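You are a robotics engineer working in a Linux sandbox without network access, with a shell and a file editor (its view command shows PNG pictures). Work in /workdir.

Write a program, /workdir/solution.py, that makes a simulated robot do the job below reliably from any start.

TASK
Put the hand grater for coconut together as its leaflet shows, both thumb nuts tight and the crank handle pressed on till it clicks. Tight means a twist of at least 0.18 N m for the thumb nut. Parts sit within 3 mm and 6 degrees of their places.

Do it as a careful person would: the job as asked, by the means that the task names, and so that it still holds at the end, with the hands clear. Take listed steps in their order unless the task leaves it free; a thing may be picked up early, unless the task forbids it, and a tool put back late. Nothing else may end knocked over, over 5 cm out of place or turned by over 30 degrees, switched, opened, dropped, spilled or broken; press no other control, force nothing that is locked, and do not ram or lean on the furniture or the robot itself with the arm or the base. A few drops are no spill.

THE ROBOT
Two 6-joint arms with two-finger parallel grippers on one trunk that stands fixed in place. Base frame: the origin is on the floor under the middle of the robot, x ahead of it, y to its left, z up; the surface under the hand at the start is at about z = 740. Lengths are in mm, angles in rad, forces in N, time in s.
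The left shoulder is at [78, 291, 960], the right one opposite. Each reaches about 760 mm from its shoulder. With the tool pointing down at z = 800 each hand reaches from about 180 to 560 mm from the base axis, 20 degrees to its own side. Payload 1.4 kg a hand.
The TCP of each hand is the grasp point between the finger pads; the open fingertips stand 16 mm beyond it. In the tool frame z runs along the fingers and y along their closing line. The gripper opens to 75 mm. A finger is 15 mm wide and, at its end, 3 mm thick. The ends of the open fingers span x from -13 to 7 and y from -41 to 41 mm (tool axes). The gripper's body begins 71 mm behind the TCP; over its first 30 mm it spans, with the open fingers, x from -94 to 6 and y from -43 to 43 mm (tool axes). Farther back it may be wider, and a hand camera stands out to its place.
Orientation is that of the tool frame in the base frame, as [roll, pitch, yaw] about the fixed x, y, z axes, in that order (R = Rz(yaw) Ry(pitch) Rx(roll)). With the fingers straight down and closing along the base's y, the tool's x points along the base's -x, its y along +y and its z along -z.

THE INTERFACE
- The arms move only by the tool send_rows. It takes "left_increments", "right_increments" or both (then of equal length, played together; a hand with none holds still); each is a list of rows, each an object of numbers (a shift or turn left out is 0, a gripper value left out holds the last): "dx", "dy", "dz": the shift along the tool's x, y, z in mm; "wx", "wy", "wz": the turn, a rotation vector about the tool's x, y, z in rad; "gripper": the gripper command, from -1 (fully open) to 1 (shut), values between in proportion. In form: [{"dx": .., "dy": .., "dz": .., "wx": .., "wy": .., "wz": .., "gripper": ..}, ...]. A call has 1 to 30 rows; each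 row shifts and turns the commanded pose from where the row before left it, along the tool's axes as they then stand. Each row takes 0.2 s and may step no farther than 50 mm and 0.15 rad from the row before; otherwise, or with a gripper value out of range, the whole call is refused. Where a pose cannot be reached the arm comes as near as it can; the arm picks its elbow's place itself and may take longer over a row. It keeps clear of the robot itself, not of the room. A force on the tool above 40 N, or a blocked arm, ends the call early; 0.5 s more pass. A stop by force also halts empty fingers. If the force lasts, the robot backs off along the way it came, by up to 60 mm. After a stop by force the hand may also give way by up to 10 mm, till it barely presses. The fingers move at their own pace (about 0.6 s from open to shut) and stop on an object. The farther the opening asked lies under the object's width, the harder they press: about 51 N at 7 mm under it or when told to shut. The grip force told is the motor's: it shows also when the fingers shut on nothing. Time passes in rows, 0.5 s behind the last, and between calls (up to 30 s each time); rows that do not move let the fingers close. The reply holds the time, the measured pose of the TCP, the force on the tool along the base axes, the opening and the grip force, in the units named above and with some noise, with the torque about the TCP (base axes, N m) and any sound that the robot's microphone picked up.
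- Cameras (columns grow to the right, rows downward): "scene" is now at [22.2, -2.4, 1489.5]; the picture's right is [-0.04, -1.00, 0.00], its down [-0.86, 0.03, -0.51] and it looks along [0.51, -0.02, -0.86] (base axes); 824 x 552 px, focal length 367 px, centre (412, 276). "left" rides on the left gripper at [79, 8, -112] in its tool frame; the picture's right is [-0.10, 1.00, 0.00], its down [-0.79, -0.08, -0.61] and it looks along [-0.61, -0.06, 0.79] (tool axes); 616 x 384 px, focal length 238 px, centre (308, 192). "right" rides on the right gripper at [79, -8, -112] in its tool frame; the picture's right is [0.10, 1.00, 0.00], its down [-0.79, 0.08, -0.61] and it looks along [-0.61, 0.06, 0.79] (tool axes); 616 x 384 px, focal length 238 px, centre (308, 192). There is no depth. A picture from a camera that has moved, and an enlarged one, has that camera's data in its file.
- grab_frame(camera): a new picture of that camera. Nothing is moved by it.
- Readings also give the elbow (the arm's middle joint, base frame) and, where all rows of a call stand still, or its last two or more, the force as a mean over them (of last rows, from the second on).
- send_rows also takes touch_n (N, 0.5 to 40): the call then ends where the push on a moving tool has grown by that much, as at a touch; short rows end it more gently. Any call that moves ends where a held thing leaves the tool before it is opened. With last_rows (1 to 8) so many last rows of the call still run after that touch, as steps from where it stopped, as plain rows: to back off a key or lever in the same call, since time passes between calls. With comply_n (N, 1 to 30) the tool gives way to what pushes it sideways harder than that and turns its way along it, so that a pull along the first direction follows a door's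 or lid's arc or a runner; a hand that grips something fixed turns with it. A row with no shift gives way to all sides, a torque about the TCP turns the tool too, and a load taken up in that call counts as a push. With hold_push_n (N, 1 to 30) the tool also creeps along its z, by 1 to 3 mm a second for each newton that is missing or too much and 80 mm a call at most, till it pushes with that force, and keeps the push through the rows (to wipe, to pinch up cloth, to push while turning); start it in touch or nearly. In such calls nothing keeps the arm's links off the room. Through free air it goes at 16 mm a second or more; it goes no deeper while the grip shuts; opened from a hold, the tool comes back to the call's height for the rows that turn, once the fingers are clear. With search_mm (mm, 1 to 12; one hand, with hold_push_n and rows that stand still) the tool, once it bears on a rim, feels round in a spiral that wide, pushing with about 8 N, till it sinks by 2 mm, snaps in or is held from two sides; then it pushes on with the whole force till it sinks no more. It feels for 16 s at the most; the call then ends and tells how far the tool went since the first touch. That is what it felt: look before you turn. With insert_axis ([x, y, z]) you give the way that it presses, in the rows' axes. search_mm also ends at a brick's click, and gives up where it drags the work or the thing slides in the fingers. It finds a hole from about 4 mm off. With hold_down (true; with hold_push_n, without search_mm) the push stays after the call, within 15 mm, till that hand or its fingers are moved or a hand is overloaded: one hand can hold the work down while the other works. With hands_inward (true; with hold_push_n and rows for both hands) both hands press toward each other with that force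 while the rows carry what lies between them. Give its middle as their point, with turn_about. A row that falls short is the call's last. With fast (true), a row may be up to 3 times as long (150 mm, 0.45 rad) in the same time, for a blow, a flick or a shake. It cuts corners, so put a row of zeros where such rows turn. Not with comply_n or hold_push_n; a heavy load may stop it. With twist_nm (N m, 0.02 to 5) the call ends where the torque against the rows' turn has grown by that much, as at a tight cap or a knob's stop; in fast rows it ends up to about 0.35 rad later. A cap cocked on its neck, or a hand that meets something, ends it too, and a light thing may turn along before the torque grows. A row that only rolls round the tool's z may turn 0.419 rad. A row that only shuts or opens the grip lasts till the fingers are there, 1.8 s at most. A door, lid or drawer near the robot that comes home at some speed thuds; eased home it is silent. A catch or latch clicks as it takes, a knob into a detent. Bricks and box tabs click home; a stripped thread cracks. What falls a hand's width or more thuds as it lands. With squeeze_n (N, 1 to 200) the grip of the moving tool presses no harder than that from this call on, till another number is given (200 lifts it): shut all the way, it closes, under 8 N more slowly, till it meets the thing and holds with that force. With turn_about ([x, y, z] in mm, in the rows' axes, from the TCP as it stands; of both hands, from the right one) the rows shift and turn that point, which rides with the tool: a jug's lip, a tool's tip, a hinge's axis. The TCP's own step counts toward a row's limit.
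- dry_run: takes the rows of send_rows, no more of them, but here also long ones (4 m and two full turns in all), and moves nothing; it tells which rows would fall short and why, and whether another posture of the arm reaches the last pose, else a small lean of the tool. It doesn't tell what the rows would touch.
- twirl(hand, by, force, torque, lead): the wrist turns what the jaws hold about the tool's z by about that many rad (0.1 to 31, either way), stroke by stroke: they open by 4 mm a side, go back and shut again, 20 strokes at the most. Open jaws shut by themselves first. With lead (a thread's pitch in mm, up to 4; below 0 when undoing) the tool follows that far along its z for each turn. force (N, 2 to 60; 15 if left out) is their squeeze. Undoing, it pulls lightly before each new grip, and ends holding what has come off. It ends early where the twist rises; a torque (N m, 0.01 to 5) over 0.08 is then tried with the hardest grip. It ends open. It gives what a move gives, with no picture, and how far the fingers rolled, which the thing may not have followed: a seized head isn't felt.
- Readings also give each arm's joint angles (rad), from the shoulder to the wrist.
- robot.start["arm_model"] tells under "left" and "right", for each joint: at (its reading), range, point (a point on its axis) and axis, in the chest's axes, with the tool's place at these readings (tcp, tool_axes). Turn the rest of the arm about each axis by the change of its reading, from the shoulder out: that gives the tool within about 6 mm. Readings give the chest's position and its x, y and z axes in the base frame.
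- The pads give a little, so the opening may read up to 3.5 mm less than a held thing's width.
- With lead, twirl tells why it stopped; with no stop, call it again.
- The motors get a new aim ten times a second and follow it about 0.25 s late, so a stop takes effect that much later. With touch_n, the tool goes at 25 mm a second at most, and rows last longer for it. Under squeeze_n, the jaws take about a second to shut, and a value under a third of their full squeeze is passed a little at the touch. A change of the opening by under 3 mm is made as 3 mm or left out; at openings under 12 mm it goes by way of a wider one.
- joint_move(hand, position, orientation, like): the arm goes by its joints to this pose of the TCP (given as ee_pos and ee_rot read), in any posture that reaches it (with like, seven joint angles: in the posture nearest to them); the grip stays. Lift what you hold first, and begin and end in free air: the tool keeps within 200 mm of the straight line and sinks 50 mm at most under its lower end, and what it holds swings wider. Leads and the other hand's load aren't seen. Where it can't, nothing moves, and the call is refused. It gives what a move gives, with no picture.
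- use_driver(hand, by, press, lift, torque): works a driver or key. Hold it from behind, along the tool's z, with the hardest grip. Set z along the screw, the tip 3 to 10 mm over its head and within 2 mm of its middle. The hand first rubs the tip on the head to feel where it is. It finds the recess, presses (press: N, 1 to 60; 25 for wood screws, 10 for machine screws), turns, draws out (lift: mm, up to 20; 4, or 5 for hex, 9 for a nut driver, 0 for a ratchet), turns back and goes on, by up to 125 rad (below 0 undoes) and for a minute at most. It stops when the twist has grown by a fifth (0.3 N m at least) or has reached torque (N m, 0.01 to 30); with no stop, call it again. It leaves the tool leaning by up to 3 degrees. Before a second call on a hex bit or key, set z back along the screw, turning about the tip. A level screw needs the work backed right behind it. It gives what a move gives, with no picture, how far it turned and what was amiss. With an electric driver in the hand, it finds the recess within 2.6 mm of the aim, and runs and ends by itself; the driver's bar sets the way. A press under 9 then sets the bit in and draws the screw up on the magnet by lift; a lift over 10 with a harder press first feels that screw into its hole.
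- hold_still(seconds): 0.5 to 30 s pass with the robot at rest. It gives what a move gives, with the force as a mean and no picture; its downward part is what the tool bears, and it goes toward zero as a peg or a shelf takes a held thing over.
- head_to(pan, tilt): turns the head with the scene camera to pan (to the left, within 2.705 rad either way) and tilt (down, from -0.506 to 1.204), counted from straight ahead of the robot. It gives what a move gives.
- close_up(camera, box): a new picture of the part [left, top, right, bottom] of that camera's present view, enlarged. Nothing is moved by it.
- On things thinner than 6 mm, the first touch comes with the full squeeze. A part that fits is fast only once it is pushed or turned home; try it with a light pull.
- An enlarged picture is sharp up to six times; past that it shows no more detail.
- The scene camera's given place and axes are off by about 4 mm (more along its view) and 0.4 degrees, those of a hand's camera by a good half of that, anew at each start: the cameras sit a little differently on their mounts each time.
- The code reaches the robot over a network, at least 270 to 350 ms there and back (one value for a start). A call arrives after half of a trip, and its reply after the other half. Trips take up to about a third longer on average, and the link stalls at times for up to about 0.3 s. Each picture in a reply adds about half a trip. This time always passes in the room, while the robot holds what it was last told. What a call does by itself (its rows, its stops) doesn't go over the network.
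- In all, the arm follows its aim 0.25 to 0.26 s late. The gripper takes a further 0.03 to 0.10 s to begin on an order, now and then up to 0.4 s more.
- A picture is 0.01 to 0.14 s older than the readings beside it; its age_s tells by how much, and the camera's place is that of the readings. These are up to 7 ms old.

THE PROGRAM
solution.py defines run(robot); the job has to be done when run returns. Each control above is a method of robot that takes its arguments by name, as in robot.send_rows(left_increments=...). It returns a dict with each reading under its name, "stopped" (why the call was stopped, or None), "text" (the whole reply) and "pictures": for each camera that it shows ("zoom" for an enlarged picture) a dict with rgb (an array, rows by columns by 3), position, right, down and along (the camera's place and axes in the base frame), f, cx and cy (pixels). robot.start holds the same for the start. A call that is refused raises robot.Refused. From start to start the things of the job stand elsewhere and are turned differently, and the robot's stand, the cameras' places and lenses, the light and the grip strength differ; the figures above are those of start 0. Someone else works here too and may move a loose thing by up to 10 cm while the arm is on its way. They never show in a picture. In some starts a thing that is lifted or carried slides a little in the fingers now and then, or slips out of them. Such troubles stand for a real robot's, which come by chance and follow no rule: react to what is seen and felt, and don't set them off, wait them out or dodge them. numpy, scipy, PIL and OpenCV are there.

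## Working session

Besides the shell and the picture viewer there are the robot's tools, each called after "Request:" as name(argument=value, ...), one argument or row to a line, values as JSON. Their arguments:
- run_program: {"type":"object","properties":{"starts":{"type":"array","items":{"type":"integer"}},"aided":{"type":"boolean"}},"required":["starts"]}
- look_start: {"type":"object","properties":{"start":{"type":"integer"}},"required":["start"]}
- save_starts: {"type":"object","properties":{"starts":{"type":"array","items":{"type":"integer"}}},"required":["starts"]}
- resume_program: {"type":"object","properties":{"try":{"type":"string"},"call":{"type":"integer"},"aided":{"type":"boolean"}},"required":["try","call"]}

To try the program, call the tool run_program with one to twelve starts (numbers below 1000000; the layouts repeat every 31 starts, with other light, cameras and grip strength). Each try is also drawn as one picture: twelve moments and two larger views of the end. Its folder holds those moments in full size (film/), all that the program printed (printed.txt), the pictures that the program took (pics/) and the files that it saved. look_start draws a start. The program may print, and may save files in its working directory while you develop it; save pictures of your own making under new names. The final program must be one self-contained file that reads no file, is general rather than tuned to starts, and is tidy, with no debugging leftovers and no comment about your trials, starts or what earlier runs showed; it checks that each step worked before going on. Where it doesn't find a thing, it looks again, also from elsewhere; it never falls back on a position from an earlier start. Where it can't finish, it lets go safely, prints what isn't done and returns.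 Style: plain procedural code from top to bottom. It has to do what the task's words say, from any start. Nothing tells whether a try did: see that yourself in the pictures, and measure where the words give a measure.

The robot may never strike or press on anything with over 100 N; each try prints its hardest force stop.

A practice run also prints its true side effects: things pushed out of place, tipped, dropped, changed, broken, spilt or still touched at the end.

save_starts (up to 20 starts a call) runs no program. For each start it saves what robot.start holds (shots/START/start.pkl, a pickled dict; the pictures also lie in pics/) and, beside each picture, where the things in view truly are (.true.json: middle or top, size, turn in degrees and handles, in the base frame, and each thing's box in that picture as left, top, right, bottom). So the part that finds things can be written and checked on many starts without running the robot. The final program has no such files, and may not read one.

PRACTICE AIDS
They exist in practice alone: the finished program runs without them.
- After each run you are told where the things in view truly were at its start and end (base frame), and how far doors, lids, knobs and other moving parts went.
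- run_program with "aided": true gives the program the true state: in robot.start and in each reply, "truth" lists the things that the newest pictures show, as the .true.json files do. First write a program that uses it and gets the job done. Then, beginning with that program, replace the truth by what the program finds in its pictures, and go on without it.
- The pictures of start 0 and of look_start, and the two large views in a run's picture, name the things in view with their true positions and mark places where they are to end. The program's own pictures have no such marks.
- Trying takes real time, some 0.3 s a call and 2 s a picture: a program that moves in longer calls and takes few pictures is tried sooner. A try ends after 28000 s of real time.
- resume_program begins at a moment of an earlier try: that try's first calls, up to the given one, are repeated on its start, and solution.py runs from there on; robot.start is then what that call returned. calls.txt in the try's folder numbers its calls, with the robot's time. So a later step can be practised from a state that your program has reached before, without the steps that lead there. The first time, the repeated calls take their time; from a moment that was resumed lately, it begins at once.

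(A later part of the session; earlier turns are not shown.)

View /workdir/tmp/a.png

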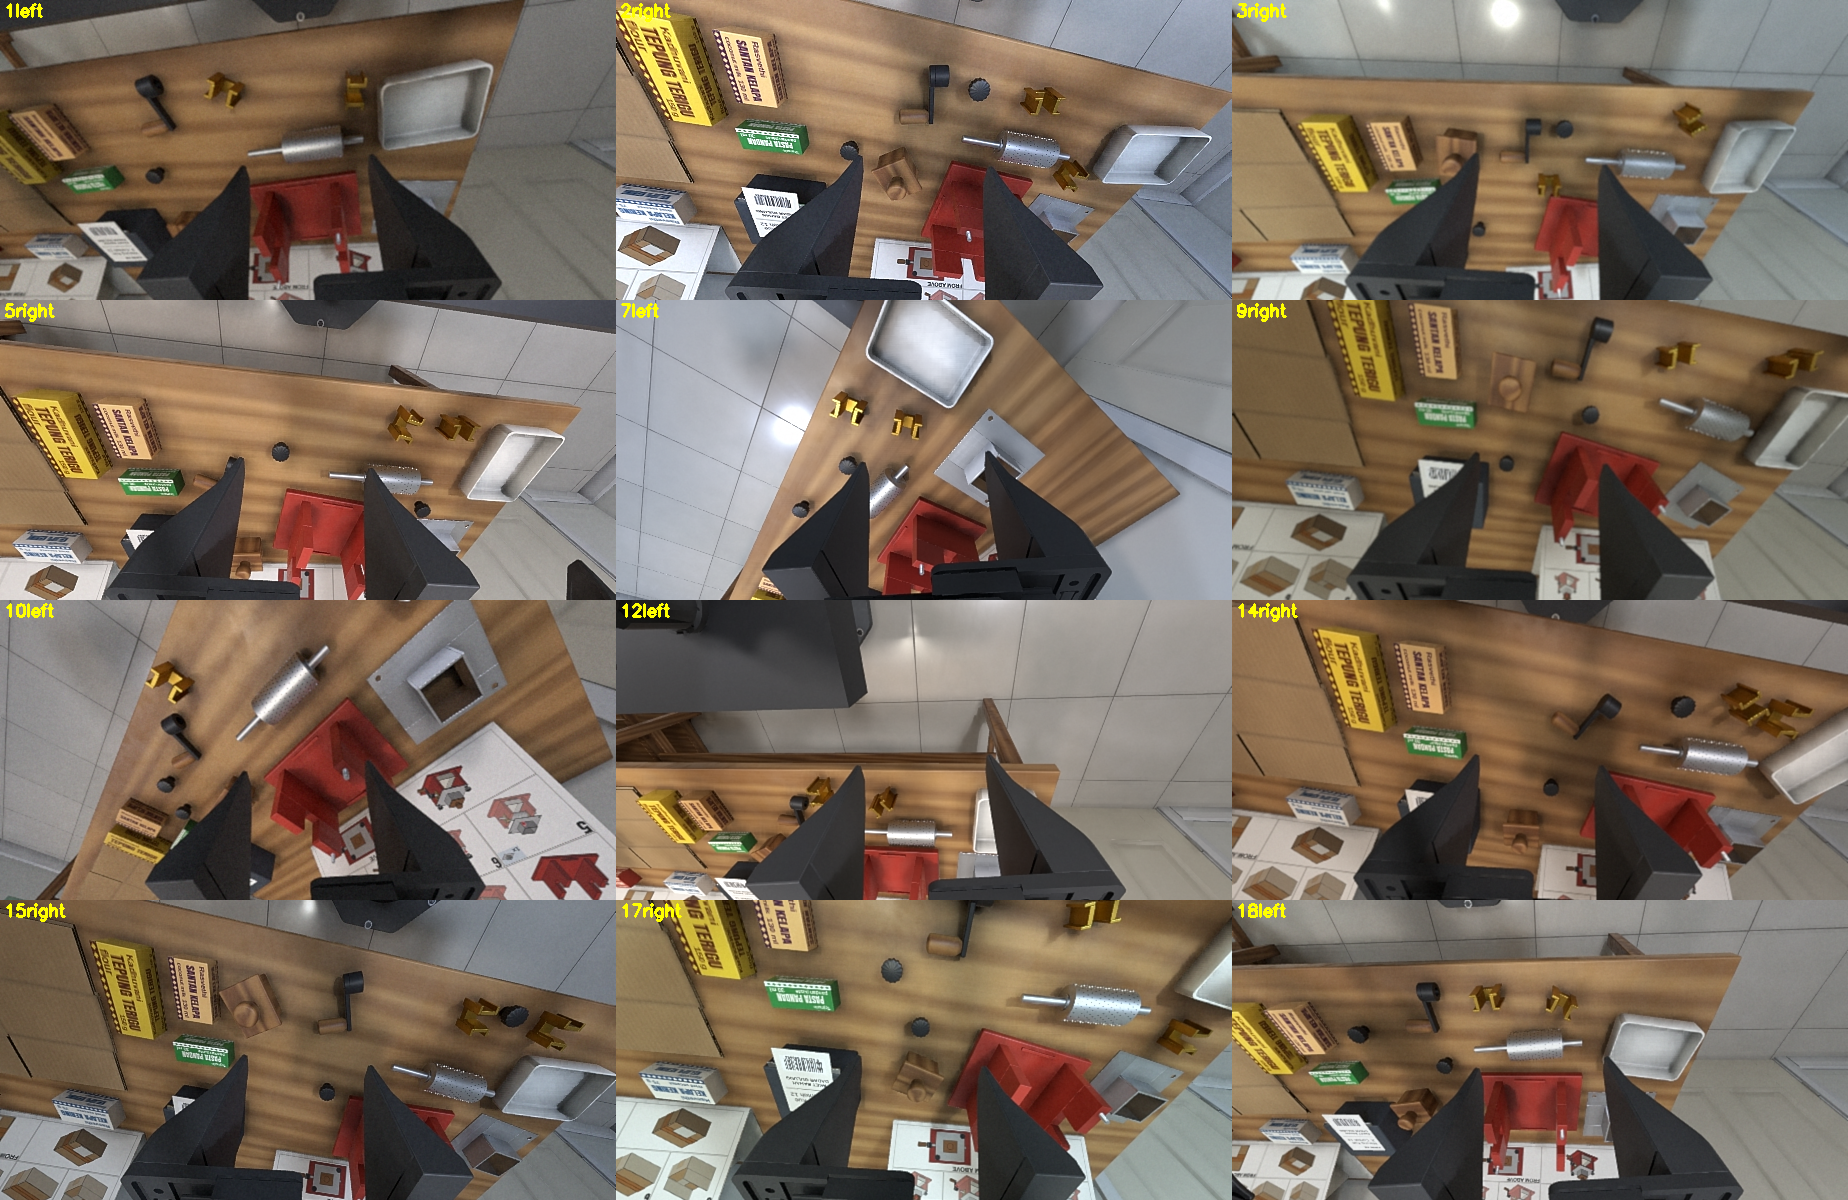

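```bash
cd /workdir; ls; ls dev tmp runs shots; wc -l dev/*.py
```

```text
dev
pics
runs
shots
solution.py
start0
tmp
dev:
__pycache__
basic.py
fit0.py
geo0.py
ortho.py
par0.py
sheet.py

runs:
001_start0
003_start0
004_start0
005_start0
006_start3
007_start3

shots:
0
1
10
11
12
13
14
15
16
17
18
19
2
3
4
5
6
7
8
9

tmp:
a.png
b.png
fit.pkl
fit2.pkl
ov0.png
ov1.png
ov2.png
ov3.png
t1.py
t2.py
t3.py
t4.py
t5.py
t6.py
t7.py
   32 dev/basic.py
   77 dev/fit0.py
  111 dev/geo0.py
   11 dev/ortho.py
   44 dev/par0.py
   10 dev/sheet.py
  285 total
```

```bash
cd /workdir; cat dev/basic.py dev/geo0.py dev/par0.py
```

```text
import numpy as np, pickle, time
from scipy.spatial.transform import Rotation as Ro
def rv(w): return Ro.from_rotvec(w).as_matrix()
def vr(R): return Ro.from_matrix(R).as_rotvec()
def T_(R=np.eye(3),p=(0,0,0)):
    T=np.eye(4);T[:3,:3]=R;T[:3,3]=p;return T
def pose(r,h): return T_(Ro.from_euler('xyz',r[h+'_ee_rot']).as_matrix(),r[h+'_ee_pos'])
def down(p,yaw=0,tilt=0,side=0):
    return T_(rv([0,0,np.radians(yaw)])@np.diag([-1.,1,-1])@rv([0,-np.radians(tilt),0])@rv([np.radians(side),0,0]),p)
class Bot:
    def __init__(s,robot):
        s.r=robot; s.last=robot.start; s.log=[]; s.n=0
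    def call(s,name,tag='',**k):
        r=getattr(s.r,name)(**k); s.n+=1
        if 'left_ee_pos' in r: s.last=r
        s.log.append(dict(n=s.n,name=name,tag=tag,args=k,reply={a:b for a,b in r.items() if a!='pictures'},state={a:b for a,b in s.last.items() if a!='pictures'},pics=r.get('pictures')))
        return r
    def rows(s,h,T,step=40,turn=.14):
        A=pose(s.last,h); w=vr(A[:3,:3].T@T[:3,:3]); d=T[:3,3]-A[:3,3]
        n=int(max(1,np.ceil(np.linalg.norm(d)/step),np.ceil(np.linalg.norm(w)/turn)))
        out=[]
        for i in range(n):
            R=A[:3,:3]@rv(w*i/n); e=R.T@d/n
            out.append(dict(dx=e[0],dy=e[1],dz=e[2],wx=w[0]/n,wy=w[1]/n,wz=w[2]/n))
        return out
    def go(s,h,T,step=40,turn=.14,**k):
        rows=s.rows(h,T,step,turn)
        for i in range(0,len(rows),30):
            r=s.call('send_rows',**{h+'_increments':rows[i:i+30]},**k)
            if r['stopped']: break
        return r
    def save(s): pickle.dump(s.log,open('log.pkl','wb'))
import numpy as np, cv2
from scipy.spatial.transform import Rotation
def rot(w): return Rotation.from_rotvec(w).as_matrix()
def rotvec(R): return Rotation.from_matrix(R).as_rotvec()
def unit(v): return v/np.maximum(np.linalg.norm(v,axis=-1,keepdims=True),1e-12)
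def pose(p=(0,0,0),R=np.eye(3)):
    T=np.eye(4);T[:3,:3]=R;T[:3,3]=p;return T
def inv(T): return pose(-T[:3,:3].T@T[:3,3],T[:3,:3].T)
def apply(T,P): return np.asarray(P)@T[:3,:3].T+T[:3,3]
def twist(x): return pose(x[:3],rot(x[3:]))
def flat(x,y,z,yaw): return pose((x,y,z),rot([0,0,yaw]))

def loft(rings,bevel=0.,paint='grey',crease=.6):
    rings=np.asarray(rings,float); mid=rings.reshape(-1,3).mean(0); nxt=np.roll(rings,-1,1)
    side=unit(np.cross(nxt[1:]-rings[:-1],rings[1:]-nxt[:-1]))
    side*=np.sign(np.sum(side*(rings[:-1]+nxt[1:]-2*mid),-1))[...,None]
    caps=[]
    for ring in (rings[0],rings[-1]):
        n=unit(np.cross(ring,np.roll(ring,-1,0)).sum(0)); caps.append(n*np.sign(n@(ring.mean(0)-mid)))
    K=rings.shape[1]
    faces=np.concatenate([np.tile(caps[0],(1,K,1)),side,np.tile(caps[1],(1,K,1))])
    a=np.concatenate([rings.reshape(-1,3),rings[:-1].reshape(-1,3)]); b=np.concatenate([nxt.reshape(-1,3),rings[1:].reshape(-1,3)])
    n1=np.concatenate([faces[:-1].reshape(-1,3),np.roll(side,1,1).reshape(-1,3)]); n2=np.concatenate([faces[1:].reshape(-1,3),side.reshape(-1,3)])
    N=np.concatenate([side.reshape(-1,3),caps]); corners=rings.reshape(-1,3)
    return dict(a=a,b=b,n1=n1,n2=n2,sharp=np.sum(n1*n2,1)<np.cos(crease),normals=N,offsets=(corners@N.T).max(0),corners=corners,bevel=bevel,paint=paint)
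def prism(outline,lo,hi,axis=2,**k):
    o=np.asarray(outline,float)
    return loft([np.insert(o,axis,h,axis=1) for h in (lo,hi)],**k)
def box(x0,x1,y0,y1,z0,z1,**k): return prism([(x0,y0),(x1,y0),(x1,y1),(x0,y1)],z0,z1,**k)
def lathe(profile,at=(0,0),axis=2,sides=32,**k):
    t=np.arange(sides)*2*np.pi/sides; c=np.c_[np.cos(t),np.sin(t)]
    return loft([np.insert(c*r+at,axis,h,axis=1) for h,r in profile],**k)
def inside(solids,P):
    out=np.zeros(len(P),bool)
    for s in solids: out|=(P@s['normals'].T<s['offsets']).all(1)
    return out
def model(solids,lines=(),step=2.,like=None):
    cols={k:[] for k in ('p','t','n1','n2','sharp','bevel','len','paint')}; counts=[]
    for i,s in enumerate(list(solids)+list(lines)):
        L=np.linalg.norm(s['b']-s['a'],axis=1); n=np.maximum(1,np.round(L/step)).astype(int) if like is None else like['counts'][i]
        counts.append(n)
        e=np.repeat(np.arange(len(n)),n); f=(np.concatenate([np.arange(k) for k in n])+.5)/n[e]
        for k,v in dict(p=s['a'][e]+f[:,None]*(s['b']-s['a'])[e],t=unit(s['b']-s['a'])[e],n1=s['n1'][e],n2=s['n2'][e],sharp=s['sharp'][e],bevel=np.full(len(e),float(s['bevel'])),len=(L/n)[e],paint=np.full(len(e),s['paint'],dtype='U8')).items(): cols[k].append(v)
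    m={k:np.concatenate(v) for k,v in cols.items()}
    if like is None:
        out=unit(m['n1']+m['n2']); across=unit(m['n1']-m['n2'])
        o=inside(solids,m['p']+.2*out); l=inside(solids,m['p']+.2*across); r=inside(solids,m['p']-.2*across)
        keep=(~o&~l&~r)|(o&(l!=r)&m['sharp']); concave=o
    else: keep,concave=like['keep'],like['concave']
    m['bevel']=np.where(concave,0,m['bevel']); m['hollow']=concave
    m={k:v[keep] for k,v in m.items()}
    m.update(solids=list(solids),counts=counts,keep=keep,concave=concave,corners=np.concatenate([s['corners'] for s in solids]))
    return m
def blocked(solids,P,eye,margin):
    """Which of the segments from P to eye pass through a solid grown by margin."""
    hit=np.zeros(len(P),bool)
    for s in solids:
        a=P@s['normals'].T-s['offsets']-margin; b=s['normals']@eye-s['offsets']-margin
        t=a/np.where(np.abs(a-b)<1e-9,1e-9,a-b)
        enter=np.where(a>0,np.where(b<=0,t,9),0).max(1); leave=np.where((a<=0)&(b>0),t,1).min(1)
        hit|=enter<leave
    return hit
def outline(m,eye):
    """indices, bevel shifts, outward dirs of edge samples that show from eye (model axes)"""
    v=unit(eye-m['p']); f1=np.sum(v*m['n1'],1); f2=np.sum(v*m['n2'],1)
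    rim=(f1>0)!=(f2>0)
    i=np.flatnonzero((rim|(m['sharp']&(f1>0)))&(np.abs(np.sum(v*m['t'],1))<.97))
    i=i[~blocked(m['solids'],m['p'][i],eye,-.15)]
    mid=unit(m['n1'][i]+m['n2'][i]); out=unit(np.cross(m['t'][i],v[i])); out*=np.where(np.sum(out*mid,1)<0,-1,1)[:,None]
    r=m['bevel'][i,None]; c=np.maximum(np.sum(mid*m['n1'][i],1),.3)[:,None]
    rim=rim[i]&~m['hollow'][i]
    return i,-mid*r/c+r*np.where(rim[:,None],out,mid),out,rim
def cam_pose(pic):
    R=np.c_[pic['right'],pic['down'],pic['along']]; u,_,v=np.linalg.svd(R); return pose(pic['position'],u@v)
def project(pic,Pc): return Pc[...,:2]/np.maximum(Pc[...,2:],1)*pic['f']+(pic['cx']-.5,pic['cy']-.5)
def prepare(pic):
    if 'img' not in pic:
        g=np.log(cv2.GaussianBlur(pic['rgb'].astype(np.float32),(0,0),.7)+18)
        y=g.mean(2); pic['img']=np.dstack([y,1.6*(g[...,0]-g[...,1]),1.2*(g[...,2]-g[...,1])])
    return pic['img']
def edge_profiles(pic,u,n,L,half=2):
    img=prepare(pic); s=np.arange(-L-2,L+3,dtype=np.float32); t=np.c_[-n[:,1],n[:,0]]
    prof=0
    for k in range(-half,half+1):
        q=(u[:,None]+s[None,:,None]*n[:,None]+k*t[:,None]).astype(np.float32)
        prof=prof+cv2.remap(img,q[...,0],q[...,1],cv2.INTER_LINEAR,borderMode=cv2.BORDER_REPLICATE)
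    prof/=2*half+1
    return np.linalg.norm(prof[:,2:]-prof[:,:-2],axis=2)
def peaks(g,L,keep=4):
    a,b,c=g[:,:-2],g[:,1:-1],g[:,2:]
    val=np.where((b>a)&(b>=c),b,0); k=np.argsort(-val,1)[:,:keep]; r=np.arange(len(g))[:,None]
    a,b,c=a[r,k],b[r,k],c[r,k]
    return k-L+np.clip(.5*(a-c)/np.minimum(a-2*b+c,-1e-6),-.5,.5),val[r,k]
def samples(pic,m,T,others=(),gap=3):
    """T: model in camera axes"""
    eye=inv(T)[:3,3]; i,shift,out,rim=outline(m,eye)
    Pc=apply(T,m['p'][i]+shift); u=project(pic,Pc); H,W=pic['rgb'].shape[:2]
    ok=(Pc[:,2]>20)&(u[:,0]>3)&(u[:,0]<W-4)&(u[:,1]>3)&(u[:,1]<H-4)
    for solids,To,margin in others:
        k=np.flatnonzero(ok); ok[k]=~blocked(solids,apply(inv(To),Pc[k]),inv(To)[:3,3],margin)
    i,shift,out,rim,Pc,u=[x[ok] for x in (i,shift,out,rim,Pc,u)]
    d=project(pic,Pc+.1*m['t'][i]@T[:3,:3].T)-u; size=np.linalg.norm(d,axis=1)*10*m['len'][i]
    n=unit(np.c_[d[:,1],-d[:,0]]); n*=np.where(np.sum(n*(project(pic,Pc+.1*out@T[:3,:3].T)-u),1)<0,-1,1)[:,None]
    k=np.flatnonzero(np.diff(np.floor(np.cumsum(size)/gap),prepend=0)>0)
    return dict(i=i[k],shift=shift[k],P=m['p'][i[k]]+shift[k],u=u[k],n=n[k],rim=rim[k])
def draw(pic,items,scale=1,others=()):
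    im=cv2.resize(pic['rgb'],None,fx=scale,fy=scale,interpolation=cv2.INTER_CUBIC)
    for m,T in items:
        s=samples(pic,m,T,list(others)+[(m2['solids'],T2,-.1) for m2,T2 in items if m2 is not m],gap=3/scale)
        for x,y in (s['u']+.5)*scale-.5: im[int(round(y)),int(round(x))]=(0,255,255)
    return im
from geo0 import *
def frame(bt=14.,wi=52.,wo=68.,wl=68.,top=130.,sl=11.,sz=86.,ch=3.,sx=60.,sy=55.,sr=3.,rl=30.,r0=67.,r1=71.,rh=3.,bb=1.5,wb=.7):
    S=[box(-100,100,-80,80,0,bt,bevel=bb,paint='red')]
    for s in (1,-1):
        S.append(box(s*wi,s*wo,-wl,wl,bt,sz,bevel=wb,paint='red'))
        for t in (1,-1): S.append(prism([(t*sl,sz),(t*wl,sz),(t*wl,top),(t*(sl+ch),top),(t*sl,top-ch)],s*wi,s*wo,axis=0,bevel=wb,paint='red'))
        S.append(lathe([(top,sr),(143,sr),(144,sr-1)],at=(s*sx,s*sy),sides=16))
        S.append(box(-rl,rl,s*r0,s*r1,bt,bt+rh,bevel=.5,paint='red'))
    return S,[]
def block(fi=8.7,g=6.5,w=11.3,b=20.,fg=7.,bv=.3):
    S=[box(-fi,fi,-g,g,0,b,bevel=bv,paint='brass')]
    for t in (1,-1):
        S.append(box(-fi,fi,t*g,t*w,0,44,bevel=bv,paint='brass'))
        for s in (1,-1): S.append(box(s*fi,s*11.5,t*fg,t*20,0,44,bevel=bv,paint='brass'))
    return S,[]
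def rrect(x,y,r,n=6):
    t=np.linspace(0,np.pi/2,n)
    return np.concatenate([np.c_[np.cos(t+k*np.pi/2),np.sin(t+k*np.pi/2)]*r+(sx*(x-r),sy*(y-r)) for k,(sx,sy) in enumerate([(1,1),(-1,1),(-1,-1),(1,-1)])])
def pan(x=48.,y=65.,r=10.,w=3.,h=36.,xb=48.,yb=65.,bv=.7):
    o=rrect(x,y,r); i=rrect(x-w,y-w,r-w); ob=rrect(xb,yb,r); ib=rrect(xb-w,yb-w,r-w); K=len(o)
    S=[prism(ib,0,3)]
    for k in range(K):
        j=(k+1)%K
        S.append(loft([np.c_[[ob[k],ob[j],ib[j],ib[k]],[0]*4],np.c_[[o[k],o[j],i[j],i[k]],[h]*4]],bevel=bv))
    return S,[]
def hopper(x=70.,y=68.,t=2.,cx=32.,cy=27.,w=2.,hx=60.,hy=55.,hr=4.):
    S=[box(-x,x,-y,y,0,t,bevel=.2)]; Ls=[]
    for s in (1,-1):
        S.append(box(s*(cx-w),s*cx,-cy+w,cy-w,t,50,bevel=.3)); S.append(box(-cx,cx,s*(cy-w),s*cy,t,50,bevel=.3))
        h=lathe([(t,hr),(t+1,hr)],at=(s*hx,s*hy),sides=16); h={k:(v[:16] if k in ('a','b','n1','n2','sharp') else v) for k,v in h.items()}
        h['n1']=-h['n1']; h['n2']=-h['n2']; Ls.append(h)
    return S,Ls
def roller(dr=22.,dl=43.,sr=5.,a=-76.,cr=10.,cl=46.):
    return [lathe([(-dl,dr),(dl,dr)],axis=0,sides=48,bevel=.5),lathe([(a,sr),(-cl,sr)],axis=0,sides=24,bevel=.5),lathe([(cl,sr),(a+182,sr)],axis=0,sides=24,bevel=.5),lathe([(-cl,cr),(-dl,cr)],axis=0,sides=24),lathe([(dl,cr),(cl,cr)],axis=0,sides=24)],[]
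def nut(r0=7.,h=12.,r1=13.6,top=28.):
    return [lathe([(0,r0),(h,r0)],paint='black',bevel=.5),lathe([(h,r1),(top,r1)],paint='black',bevel=.5)],[]
def pusher(x=28.,y=23.,h=48.,cx=34.,cy=29.,ch=54.,nr=8.,k0=62.,kr=14.,kb=6.,bv=1.5):
    t=np.linspace(0,np.pi/2,4)
    prof=[(k0+kb-kb*np.cos(a),kr-kb+kb*np.sin(a)) for a in t]+[(82-kb+kb*np.sin(a),kr-kb+kb*np.cos(a)) for a in t]
    return [box(-x,x,-y,y,0,h,bevel=bv,paint='wood'),box(-cx,cx,-cy,cy,h,ch,bevel=bv,paint='wood'),lathe([(ch,nr),(k0,nr)],paint='wood',sides=16),lathe(prof,paint='wood',sides=24)],[]
def crank(hr=13.5,hl=25.,a0=19.,a1=25.,aw=7.,al=65.,gz=58.,gr=9.5,g0=27.,g1=69.,gb=3.):
    # axis x from the bore's mouth outwards, arm along -z
    return [lathe([(0,hr),(hl,hr)],axis=0,paint='black',bevel=.7),box(a0,a1-.01,-aw,aw,-al,-hr+2.5,bevel=.7,paint='black'),
            lathe([(g0,gr-gb),(g0+gb*1.3,gr),(g1-gb*1.3,gr),(g1,gr-gb)],at=(0,-gz),axis=0,sides=24,paint='wood',crease=1.2)],[]
```

```bash
cd /workdir; cat dev/fit0.py dev/ortho.py dev/sheet.py; echo ------; cat tmp/t2.py; echo -----; cat tmp/t7.py; cat shots/0/pics/000_scene.true.json
```

```text
from par0 import *
import pickle,inspect,json
from PIL import Image
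from sheet import sheet
def fingers(w):
    S=[]
    for s in (1,-1):
        S.append(loft([[(x,s*(w/2+y),z) for x,y in r] for z,r in [(17,[(8,0),(8,4),(-13,4),(-13,0)]),(-71,[(8,0),(8,24),(-94,24),(-94,0)])]]))
    S.append(box(-94,8,-50,50,-110,-66))
    return S
CAM={h:inv(cam_pose(dict(position=[79,8*s,-112],right=[-.1*s,1,0],down=[-.79,-.08*s,-.61],along=[-.61,-.06*s,.79]))) for h,s in (('left',1),('right',-1))}
def solve(views,objs,pars,sched,free_dims=(),verbose=False):
    """views: dict(pics,C,C0,sig,occ); objs: dict(fn,T,T0,sig,par)"""
    for L,sg in sched:
        for o in objs:
            S,Ls=o['fn'](**o['par']); o['m']=model(S,Ls,step=1.)
            o['dP']={}
            for k in (o['par'] if o['name'] in free_dims else ()):
                S,Ls=o['fn'](**{**o['par'],k:o['par'][k]+.01}); m2=model(S,Ls,like=o['m'])
                o['dP'][k]=m2
        names=sorted({(o['name'],k) for o in objs for k in o['dP']}); nv=6*len(views); no=6*len(objs); N=nv+no+len(names)
        blocks=[]
        for vi,v in enumerate(views):
            for pic in v['pics']:
                z=max(1,pic['f']/v['f0'])**.7
                for oi,o in enumerate(objs):
                    if 'only' in v and o['name'] not in v['only']: continue
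                    T=inv(v['C'])@o['T']
                    s=samples(pic,o['m'],T,v['occ']+[(p['m']['solids'],inv(v['C'])@p['T'],.5) for p in objs if p is not o],gap=4)
                    if len(s['i'])<10: continue
                    Lp=int(L*z)+1
                    off,val=peaks(edge_profiles(pic,s['u'],s['n'],Lp),Lp)
                    Pc=apply(T,s['P']); g=np.c_[s['n'],-np.sum(s['n']*Pc[:,:2],1)/Pc[:,2]]*(pic['f']/Pc[:,2:])
                    go=g@T[:3,:3]
                    J=[-g,-np.cross(Pc,g),go,np.cross(s['P'],go)]; idx=list(range(6*vi,6*vi+6))+list(range(nv+6*oi,nv+6*oi+6))
                    for k,m2 in o['dP'].items():
                        b=o['m']['bevel'][s['i']]
                        dp=(m2['p'][s['i']]-o['m']['p'][s['i']]+s['shift']*((m2['bevel'][s['i']]-b)/np.maximum(b,1e-6))[:,None])/.01
                        J.append(np.sum(go*dp,1)[:,None]); idx.append(nv+no+names.index((o['name'],k)))
                    blocks.append((np.hstack(J),np.array(idx),off,val,z,vi))
        x=np.zeros(N); pw=np.zeros(N); p0=np.zeros(N)
        for k,(A,B,sig) in enumerate([(v['C'],v['C0'],v['sig']) for v in views]+[(o['T'],o['T0'],o['sig']) for o in objs]):
            D=inv(A)@B; p0[6*k:6*k+6]=np.r_[D[:3,3],rotvec(D[:3,:3])]; pw[6*k:6*k+6]=1/np.array(sig,float)**2
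        pw[nv+no:]=1/.3**2
        for it in range(8):
            sgi=sg*(2-it/7)
            H=np.diag(pw); b=pw*(p0-x); q=np.zeros((len(views),2))
            for J,idx,off,val,z,vi in blocks:
                r=off-(J@x[idx])[:,None]; w=(val**2/(val**2+.06**2))*np.exp(-.5*(r/(sgi*z))**2); w=w/(w.sum(1,keepdims=True)+.15)
                W=w.sum(1); rr=(w*r).sum(1); k=.3/(sgi*z)**2
                H[np.ix_(idx,idx)]+=k*(J*W[:,None]).T@J; b[idx]+=k*J.T@rr; q[vi]+=W.sum(),len(W)
            x+=np.linalg.solve(H,b)
        for k,v in enumerate(views): v['C']=v['C']@twist(x[6*k:6*k+6]); v['q']=q[k,0]/max(q[k,1],1); v['n']=q[k,1]
        for k,o in enumerate(objs): o['T']=o['T']@twist(x[nv+6*k:nv+6*k+6])
        for k,(n,p) in enumerate(names): pars[n][p]+=x[nv+no+k]
def defaults(fn): return {k:v.default for k,v in inspect.signature(fn).parameters.items()}
def load_views(run):
    L=pickle.load(open(run+'/log.pkl','rb')); views=[]
    for e in L:
        if e['name'] not in('grab_frame','close_up') or e['args']['camera']=='scene': continue
        h=e['args']['camera']; pic=e['pics'].get(h) or e['pics']['zoom']
        if e['name']=='grab_frame':
            C=cam_pose(pic); views.append(dict(pics=[pic],C=C,C0=C.copy(),sig=[20]*3+[.1]*3,f0=pic['f'],occ=[(fingers(e['state'][h+'_gripper_width']),CAM[h],3)],h=h,state=e['state'],n_=e['n']))
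        else: views[-1]['pics'].append(pic)
    return views
def scene_view(run,ids):
    pics=[]
    for i in ids:
        p=json.load(open(f'{run}/pics/{i}.json')); p['rgb']=np.array(Image.open(f'{run}/pics/{i}.png').convert('RGB')); pics.append(p)
    C=cam_pose(pics[0]); return dict(pics=pics,C=C,C0=C.copy(),sig=[4,4,6]+[.006]*3,f0=367.,occ=[],h='scene',n_=0)
def start0(pars):
    d=np.radians; S=[.4,.4,.01,1e-4,1e-4,.008]
    Tc=flat(378,-194,753.5,d(6-90))@pose(R=rot([d(88),0,0]))@pose((-34.5,0,27))
    O=[('frame',frame,flat(530,-22,740,d(92-180)),S),('pan',pan,flat(368,225,740,d(90)),S),('block',block,flat(275,215,740,d(-5)),S),('block',block,flat(325,140,740,d(84)),S),
       ('roller',roller,flat(394,35,763.3,d(-90)),[3,1,1,1e-3,.01,.01]),('hopper',hopper,flat(523,172,740,d(-88)),S),('pusher',pusher,flat(318,-29,740,d(83)),S),('nut',nut,flat(497,-184,740,0),S),('nut',nut,flat(604,-231,740,0),S),('crank',crank,Tc,[3,3,3,.03,.03,.03])]
    for n,f,_,_ in O: pars.setdefault(n,defaults(f))
    return [dict(name=n,fn=f,T=T,T0=T.copy(),sig=s,par=pars[n]) for n,f,T,s in O]
from fit0 import *
def ortho(pic,T,axis,val,ra,rb,k=None,size=520,tick=5,gamma=.7):
    k=k or size/max(ra[1]-ra[0],rb[1]-rb[0])
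    a=ra[0]+(np.arange(int((ra[1]-ra[0])*k))+.5)/k; b=rb[1]-(np.arange(int((rb[1]-rb[0])*k))+.5)/k
    P=np.insert(np.dstack(np.meshgrid(a,b)),axis,val,axis=2); u=project(pic,apply(T,P)).astype(np.float32)
    im=cv2.remap(pic['rgb'],u[...,0],u[...,1],cv2.INTER_CUBIC); im=(255*(im/255.)**gamma).astype(np.uint8)
    for x in range(int(np.ceil(ra[0]/tick))*tick,int(ra[1])+1,tick):
        for y in range(int(np.ceil(rb[0]/tick))*tick,int(rb[1])+1,tick): cv2.circle(im,(int((x-ra[0])*k),int((rb[1]-y)*k)),1,(0,255,255),-1)
        cv2.putText(im,str(x),(int((x-ra[0])*k)-8,im.shape[0]-4),0,.35,(255,255,255))
    for y in range(int(np.ceil(rb[0]/tick))*tick,int(rb[1])+1,tick): cv2.putText(im,str(y),(0,int((rb[1]-y)*k)+4),0,.35,(255,255,255))
    return im
import numpy as np, cv2
def sheet(ims,path,cols=3,labels=None,scale=1):
    h=max(i.shape[0] for i in ims); w=max(i.shape[1] for i in ims); rows=(len(ims)+cols-1)//cols
    W=np.zeros((rows*h,cols*w,3),np.uint8)
    for k,i in enumerate(ims):
        i=np.ascontiguousarray(i).copy()
        if labels: cv2.putText(i,str(labels[k]),(4,16),0,.55,(255,255,0),2)
        W[k//cols*h:k//cols*h+i.shape[0],k%cols*w:k%cols*w+i.shape[1]]=i
    if scale!=1: W=cv2.resize(W,None,fx=scale,fy=scale,interpolation=cv2.INTER_AREA)
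    cv2.imwrite(path,W[:,:,::-1])
------
import sys; sys.path.insert(0,'/workdir/dev')
from fit0 import *
import time
np.set_printoptions(precision=2,suppress=True,linewidth=200)
pars={}; objs=start0(pars)
sv=scene_view('runs/001_start0',['008_zoom','009_zoom','010_zoom','011_zoom'])
solve([sv],objs,pars,[(8,3),(6,2),(4,1.2)])
views=load_views('runs/004_start0')[:34]
fixed=[dict(o,sig=[1e-3]*3+[1e-5]*3,T0=o['T'].copy()) for o in objs]
for v in views:
    pic=v['pics'][0]; img=prepare(pic)
    gx=cv2.Sobel(img,cv2.CV_32F,1,0)/4; gy=cv2.Sobel(img,cv2.CV_32F,0,1)/4
    P=[];n=[]
    for o in objs:
        T=inv(v['C'])@o['T']; s=samples(pic,o['m'],T,v['occ'],gap=5); P.append(apply(T,s['P'])); n.append(s['n'])
    P=np.concatenate(P); n=np.concatenate(n)
    maps=[]
    for k in range(8):
        g=np.linalg.norm(gx*np.cos(k*np.pi/8)+gy*np.sin(k*np.pi/8),axis=2); maps.append(cv2.GaussianBlur(g/(g+.15),(0,0),1.5))
    maps=np.array(maps); kk=np.round(np.arctan2(n[:,1],n[:,0])/np.pi*8).astype(int)%8
    a=np.radians(np.arange(-7,7.1,.5)); W=np.array(np.meshgrid(a,a,a[::2])).reshape(3,-1).T
    u=project(pic,np.einsum('kij,nj->kni',rot(W),P)).round().astype(int)
    sc=maps[kk[None],u[...,1].clip(0,383),u[...,0].clip(0,615)].mean(1)
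    v['C']=v['C']@pose(R=rot(-W[sc.argmax()]))
    allp=v['pics']; v['pics']=allp[:1]
    solve([v],fixed,pars,[(10,4),(6,2),(4,1)]); v['pics']=allp
    solve([v],fixed,pars,[(4,1.2)])
    D=v['C']@inv(v['C0']); tcp=np.array(v['state'][v['h']+'_ee_pos'])
    print(v['n_'],v['h'],round(v['q'],2),v['n'],apply(D,tcp)-tcp,np.degrees(rotvec(D[:3,:3])))
pickle.dump((pars,[{k:x for k,x in o.items() if k not in('m','dP')} for o in objs],[v['C'] for v in views],sv['C']),open('tmp/fit.pkl','wb'))
-----
import sys; sys.path.insert(0,'/workdir/dev')
from ortho import *
L=pickle.load(open('runs/007_start3/log.pkl','rb'))
Z=[e for e in L if e['name']=='close_up']
ims=[]
for e,ax,v in zip([Z[2],Z[4],Z[6],Z[1]],(1,0,0,1),(0,0,0,0)):
    s=e['state']; Tr=pose(s['left_ee_pos'],Rotation.from_euler('xyz',s['left_ee_rot']).as_matrix())@pose(R=rot([np.pi,0,0])); p=e['pics']['zoom']
    ims.append(ortho(p,inv(cam_pose(p))@Tr,ax,v,(-120,110) if ax==1 else (-110,110),(-30,150) if len(ims)<3 else (-30,270),tick=10 if len(ims)<3 else 20,size=800 if len(ims)<3 else 640,gamma=.45))
sheet(ims,'tmp/a.png',2)
{"time_s": 0.0, "things": [{"name": "grater frame", "centre": [530.0, -22.0, 812.0], "size": [200.0, 160.0, 144.0], "yaw": 92.0, "tilt": 0, "foot_top_z": [740.0, 884.0], "box": [371, 196, 457, 285]}, {"name": "catch pan", "centre": [368.0, 225.0, 758.0], "size": [96.0, 130.0, 36.0], "yaw": -90.0, "tilt": 0, "foot_top_z": [740.0, 776.0], "box": [274, 285, 327, 346]}, {"name": "bearing block", "centre": [275.0, 215.0, 762.0], "size": [23.0, 40.0, 44.0], "yaw": -5.0, "tilt": 0, "foot_top_z": [740.0, 784.0], "box": [288, 346, 314, 365]}, {"name": "bearing block", "centre": [325.0, 140.0, 762.0], "size": [23.0, 40.0, 44.0], "yaw": 84.0, "tilt": 0, "foot_top_z": [740.0, 784.0], "box": [331, 318, 348, 345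]}, {"name": "pinned roller", "centre": [394.0, 20.0, 763.0], "size": [48.0, 48.0, 182.0], "yaw": -180.0, "tilt": 90, "foot_top_z": [734.0, 793.0], "box": [354, 290, 437, 312]}, {"name": "feed hopper", "centre": [523.0, 172.0, 765.0], "size": [140.0, 136.0, 50.0], "yaw": -88.0, "tilt": 0, "foot_top_z": [740.0, 790.0], "box": [302, 236, 362, 286]}, {"name": "wooden pusher", "centre": [318.0, -29.0, 781.0], "size": [68.0, 58.0, 82.0], "yaw": 83.0, "tilt": 0, "foot_top_z": [740.0, 822.0], "box": [402, 313, 437, 348]}, {"name": "crank handle", "centre": [378.0, -194.0, 753.0], "size": [81.0, 27.0, 69.0], "yaw": 6.0, "tilt": 88, "foot_top_z": [735.0, 770.0], "box": [478, 289, 503, 326]}, {"name": "thumb nut", "centre": [497.0, -184.0, 754.0], "size": [28.0, 28.0, 28.0], "yaw": -178.0, "tilt": 0, "foot_top_z": [740.0, 768.0], "box": [475, 254, 487, 268]}, {"name": "thumb nut", "centre": [604.0, -231.0, 754.0], "size": [28.0, 28.0, 28.0], "yaw": -161.0, "tilt": 0, "foot_top_z": [740.0, 768.0], "box": [488, 219, 500, 232]}, {"name": "flour box", "centre": [363.0, -460.0, 760.0], "size": [120.0, 55.0, 40.0], "yaw": 0.0, "tilt": 0, "foot_top_z": [740.0, 780.0], "box": [589, 280, 638, 336]}, {"name": "coconut milk brick", "centre": [343.0, -370.0, 758.0], "size": [80.0, 50.0, 36.0], "yaw": 2.0, "tilt": 0, "foot_top_z": [740.0, 776.0], "box": [555, 297, 594, 338]}, {"name": "brown carton left bottom flap", "centre": [343.0, -615.0, 749.0], "handles": [[309.0, -642.0, 750.0]], "moves": "turns", "axis": [0.0, -1.0, 0.03], "pivot": [386.0, -615.0, 749.0], "now": 0.0, "shut_open": [90.0, 0.0], "box": [637, 297, 727, 336]}, {"name": "pandan paste box", "centre": [438.0, -365.0, 757.0], "size": [85.0, 34.0, 34.0], "yaw": -87.0, "tilt": 0, "foot_top_z": [740.0, 774.0], "box": [539, 269, 584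, 291]}, {"name": "brown carton front bottom flap", "centre": [339.0, -650.0, 742.0], "handles": [[305.0, -611.0, 742.0]], "moves": "turns", "axis": [0.0, 1.0, 0.0], "pivot": [383.0, -650.0, 742.0], "now": 0.0, "shut_open": [90.0, 0.0], "box": [637, 300, 745, 338]}, {"name": "brown carton left wall", "centre": [433.0, -615.0, 749.0], "moves": "turns", "axis": [-1.0, 0.0, 0.0], "pivot": [433.0, -700.0, 750.0], "now": 2.0, "shut_open": [90.0, 0.0], "box": [622, 263, 711, 301]}]}
```

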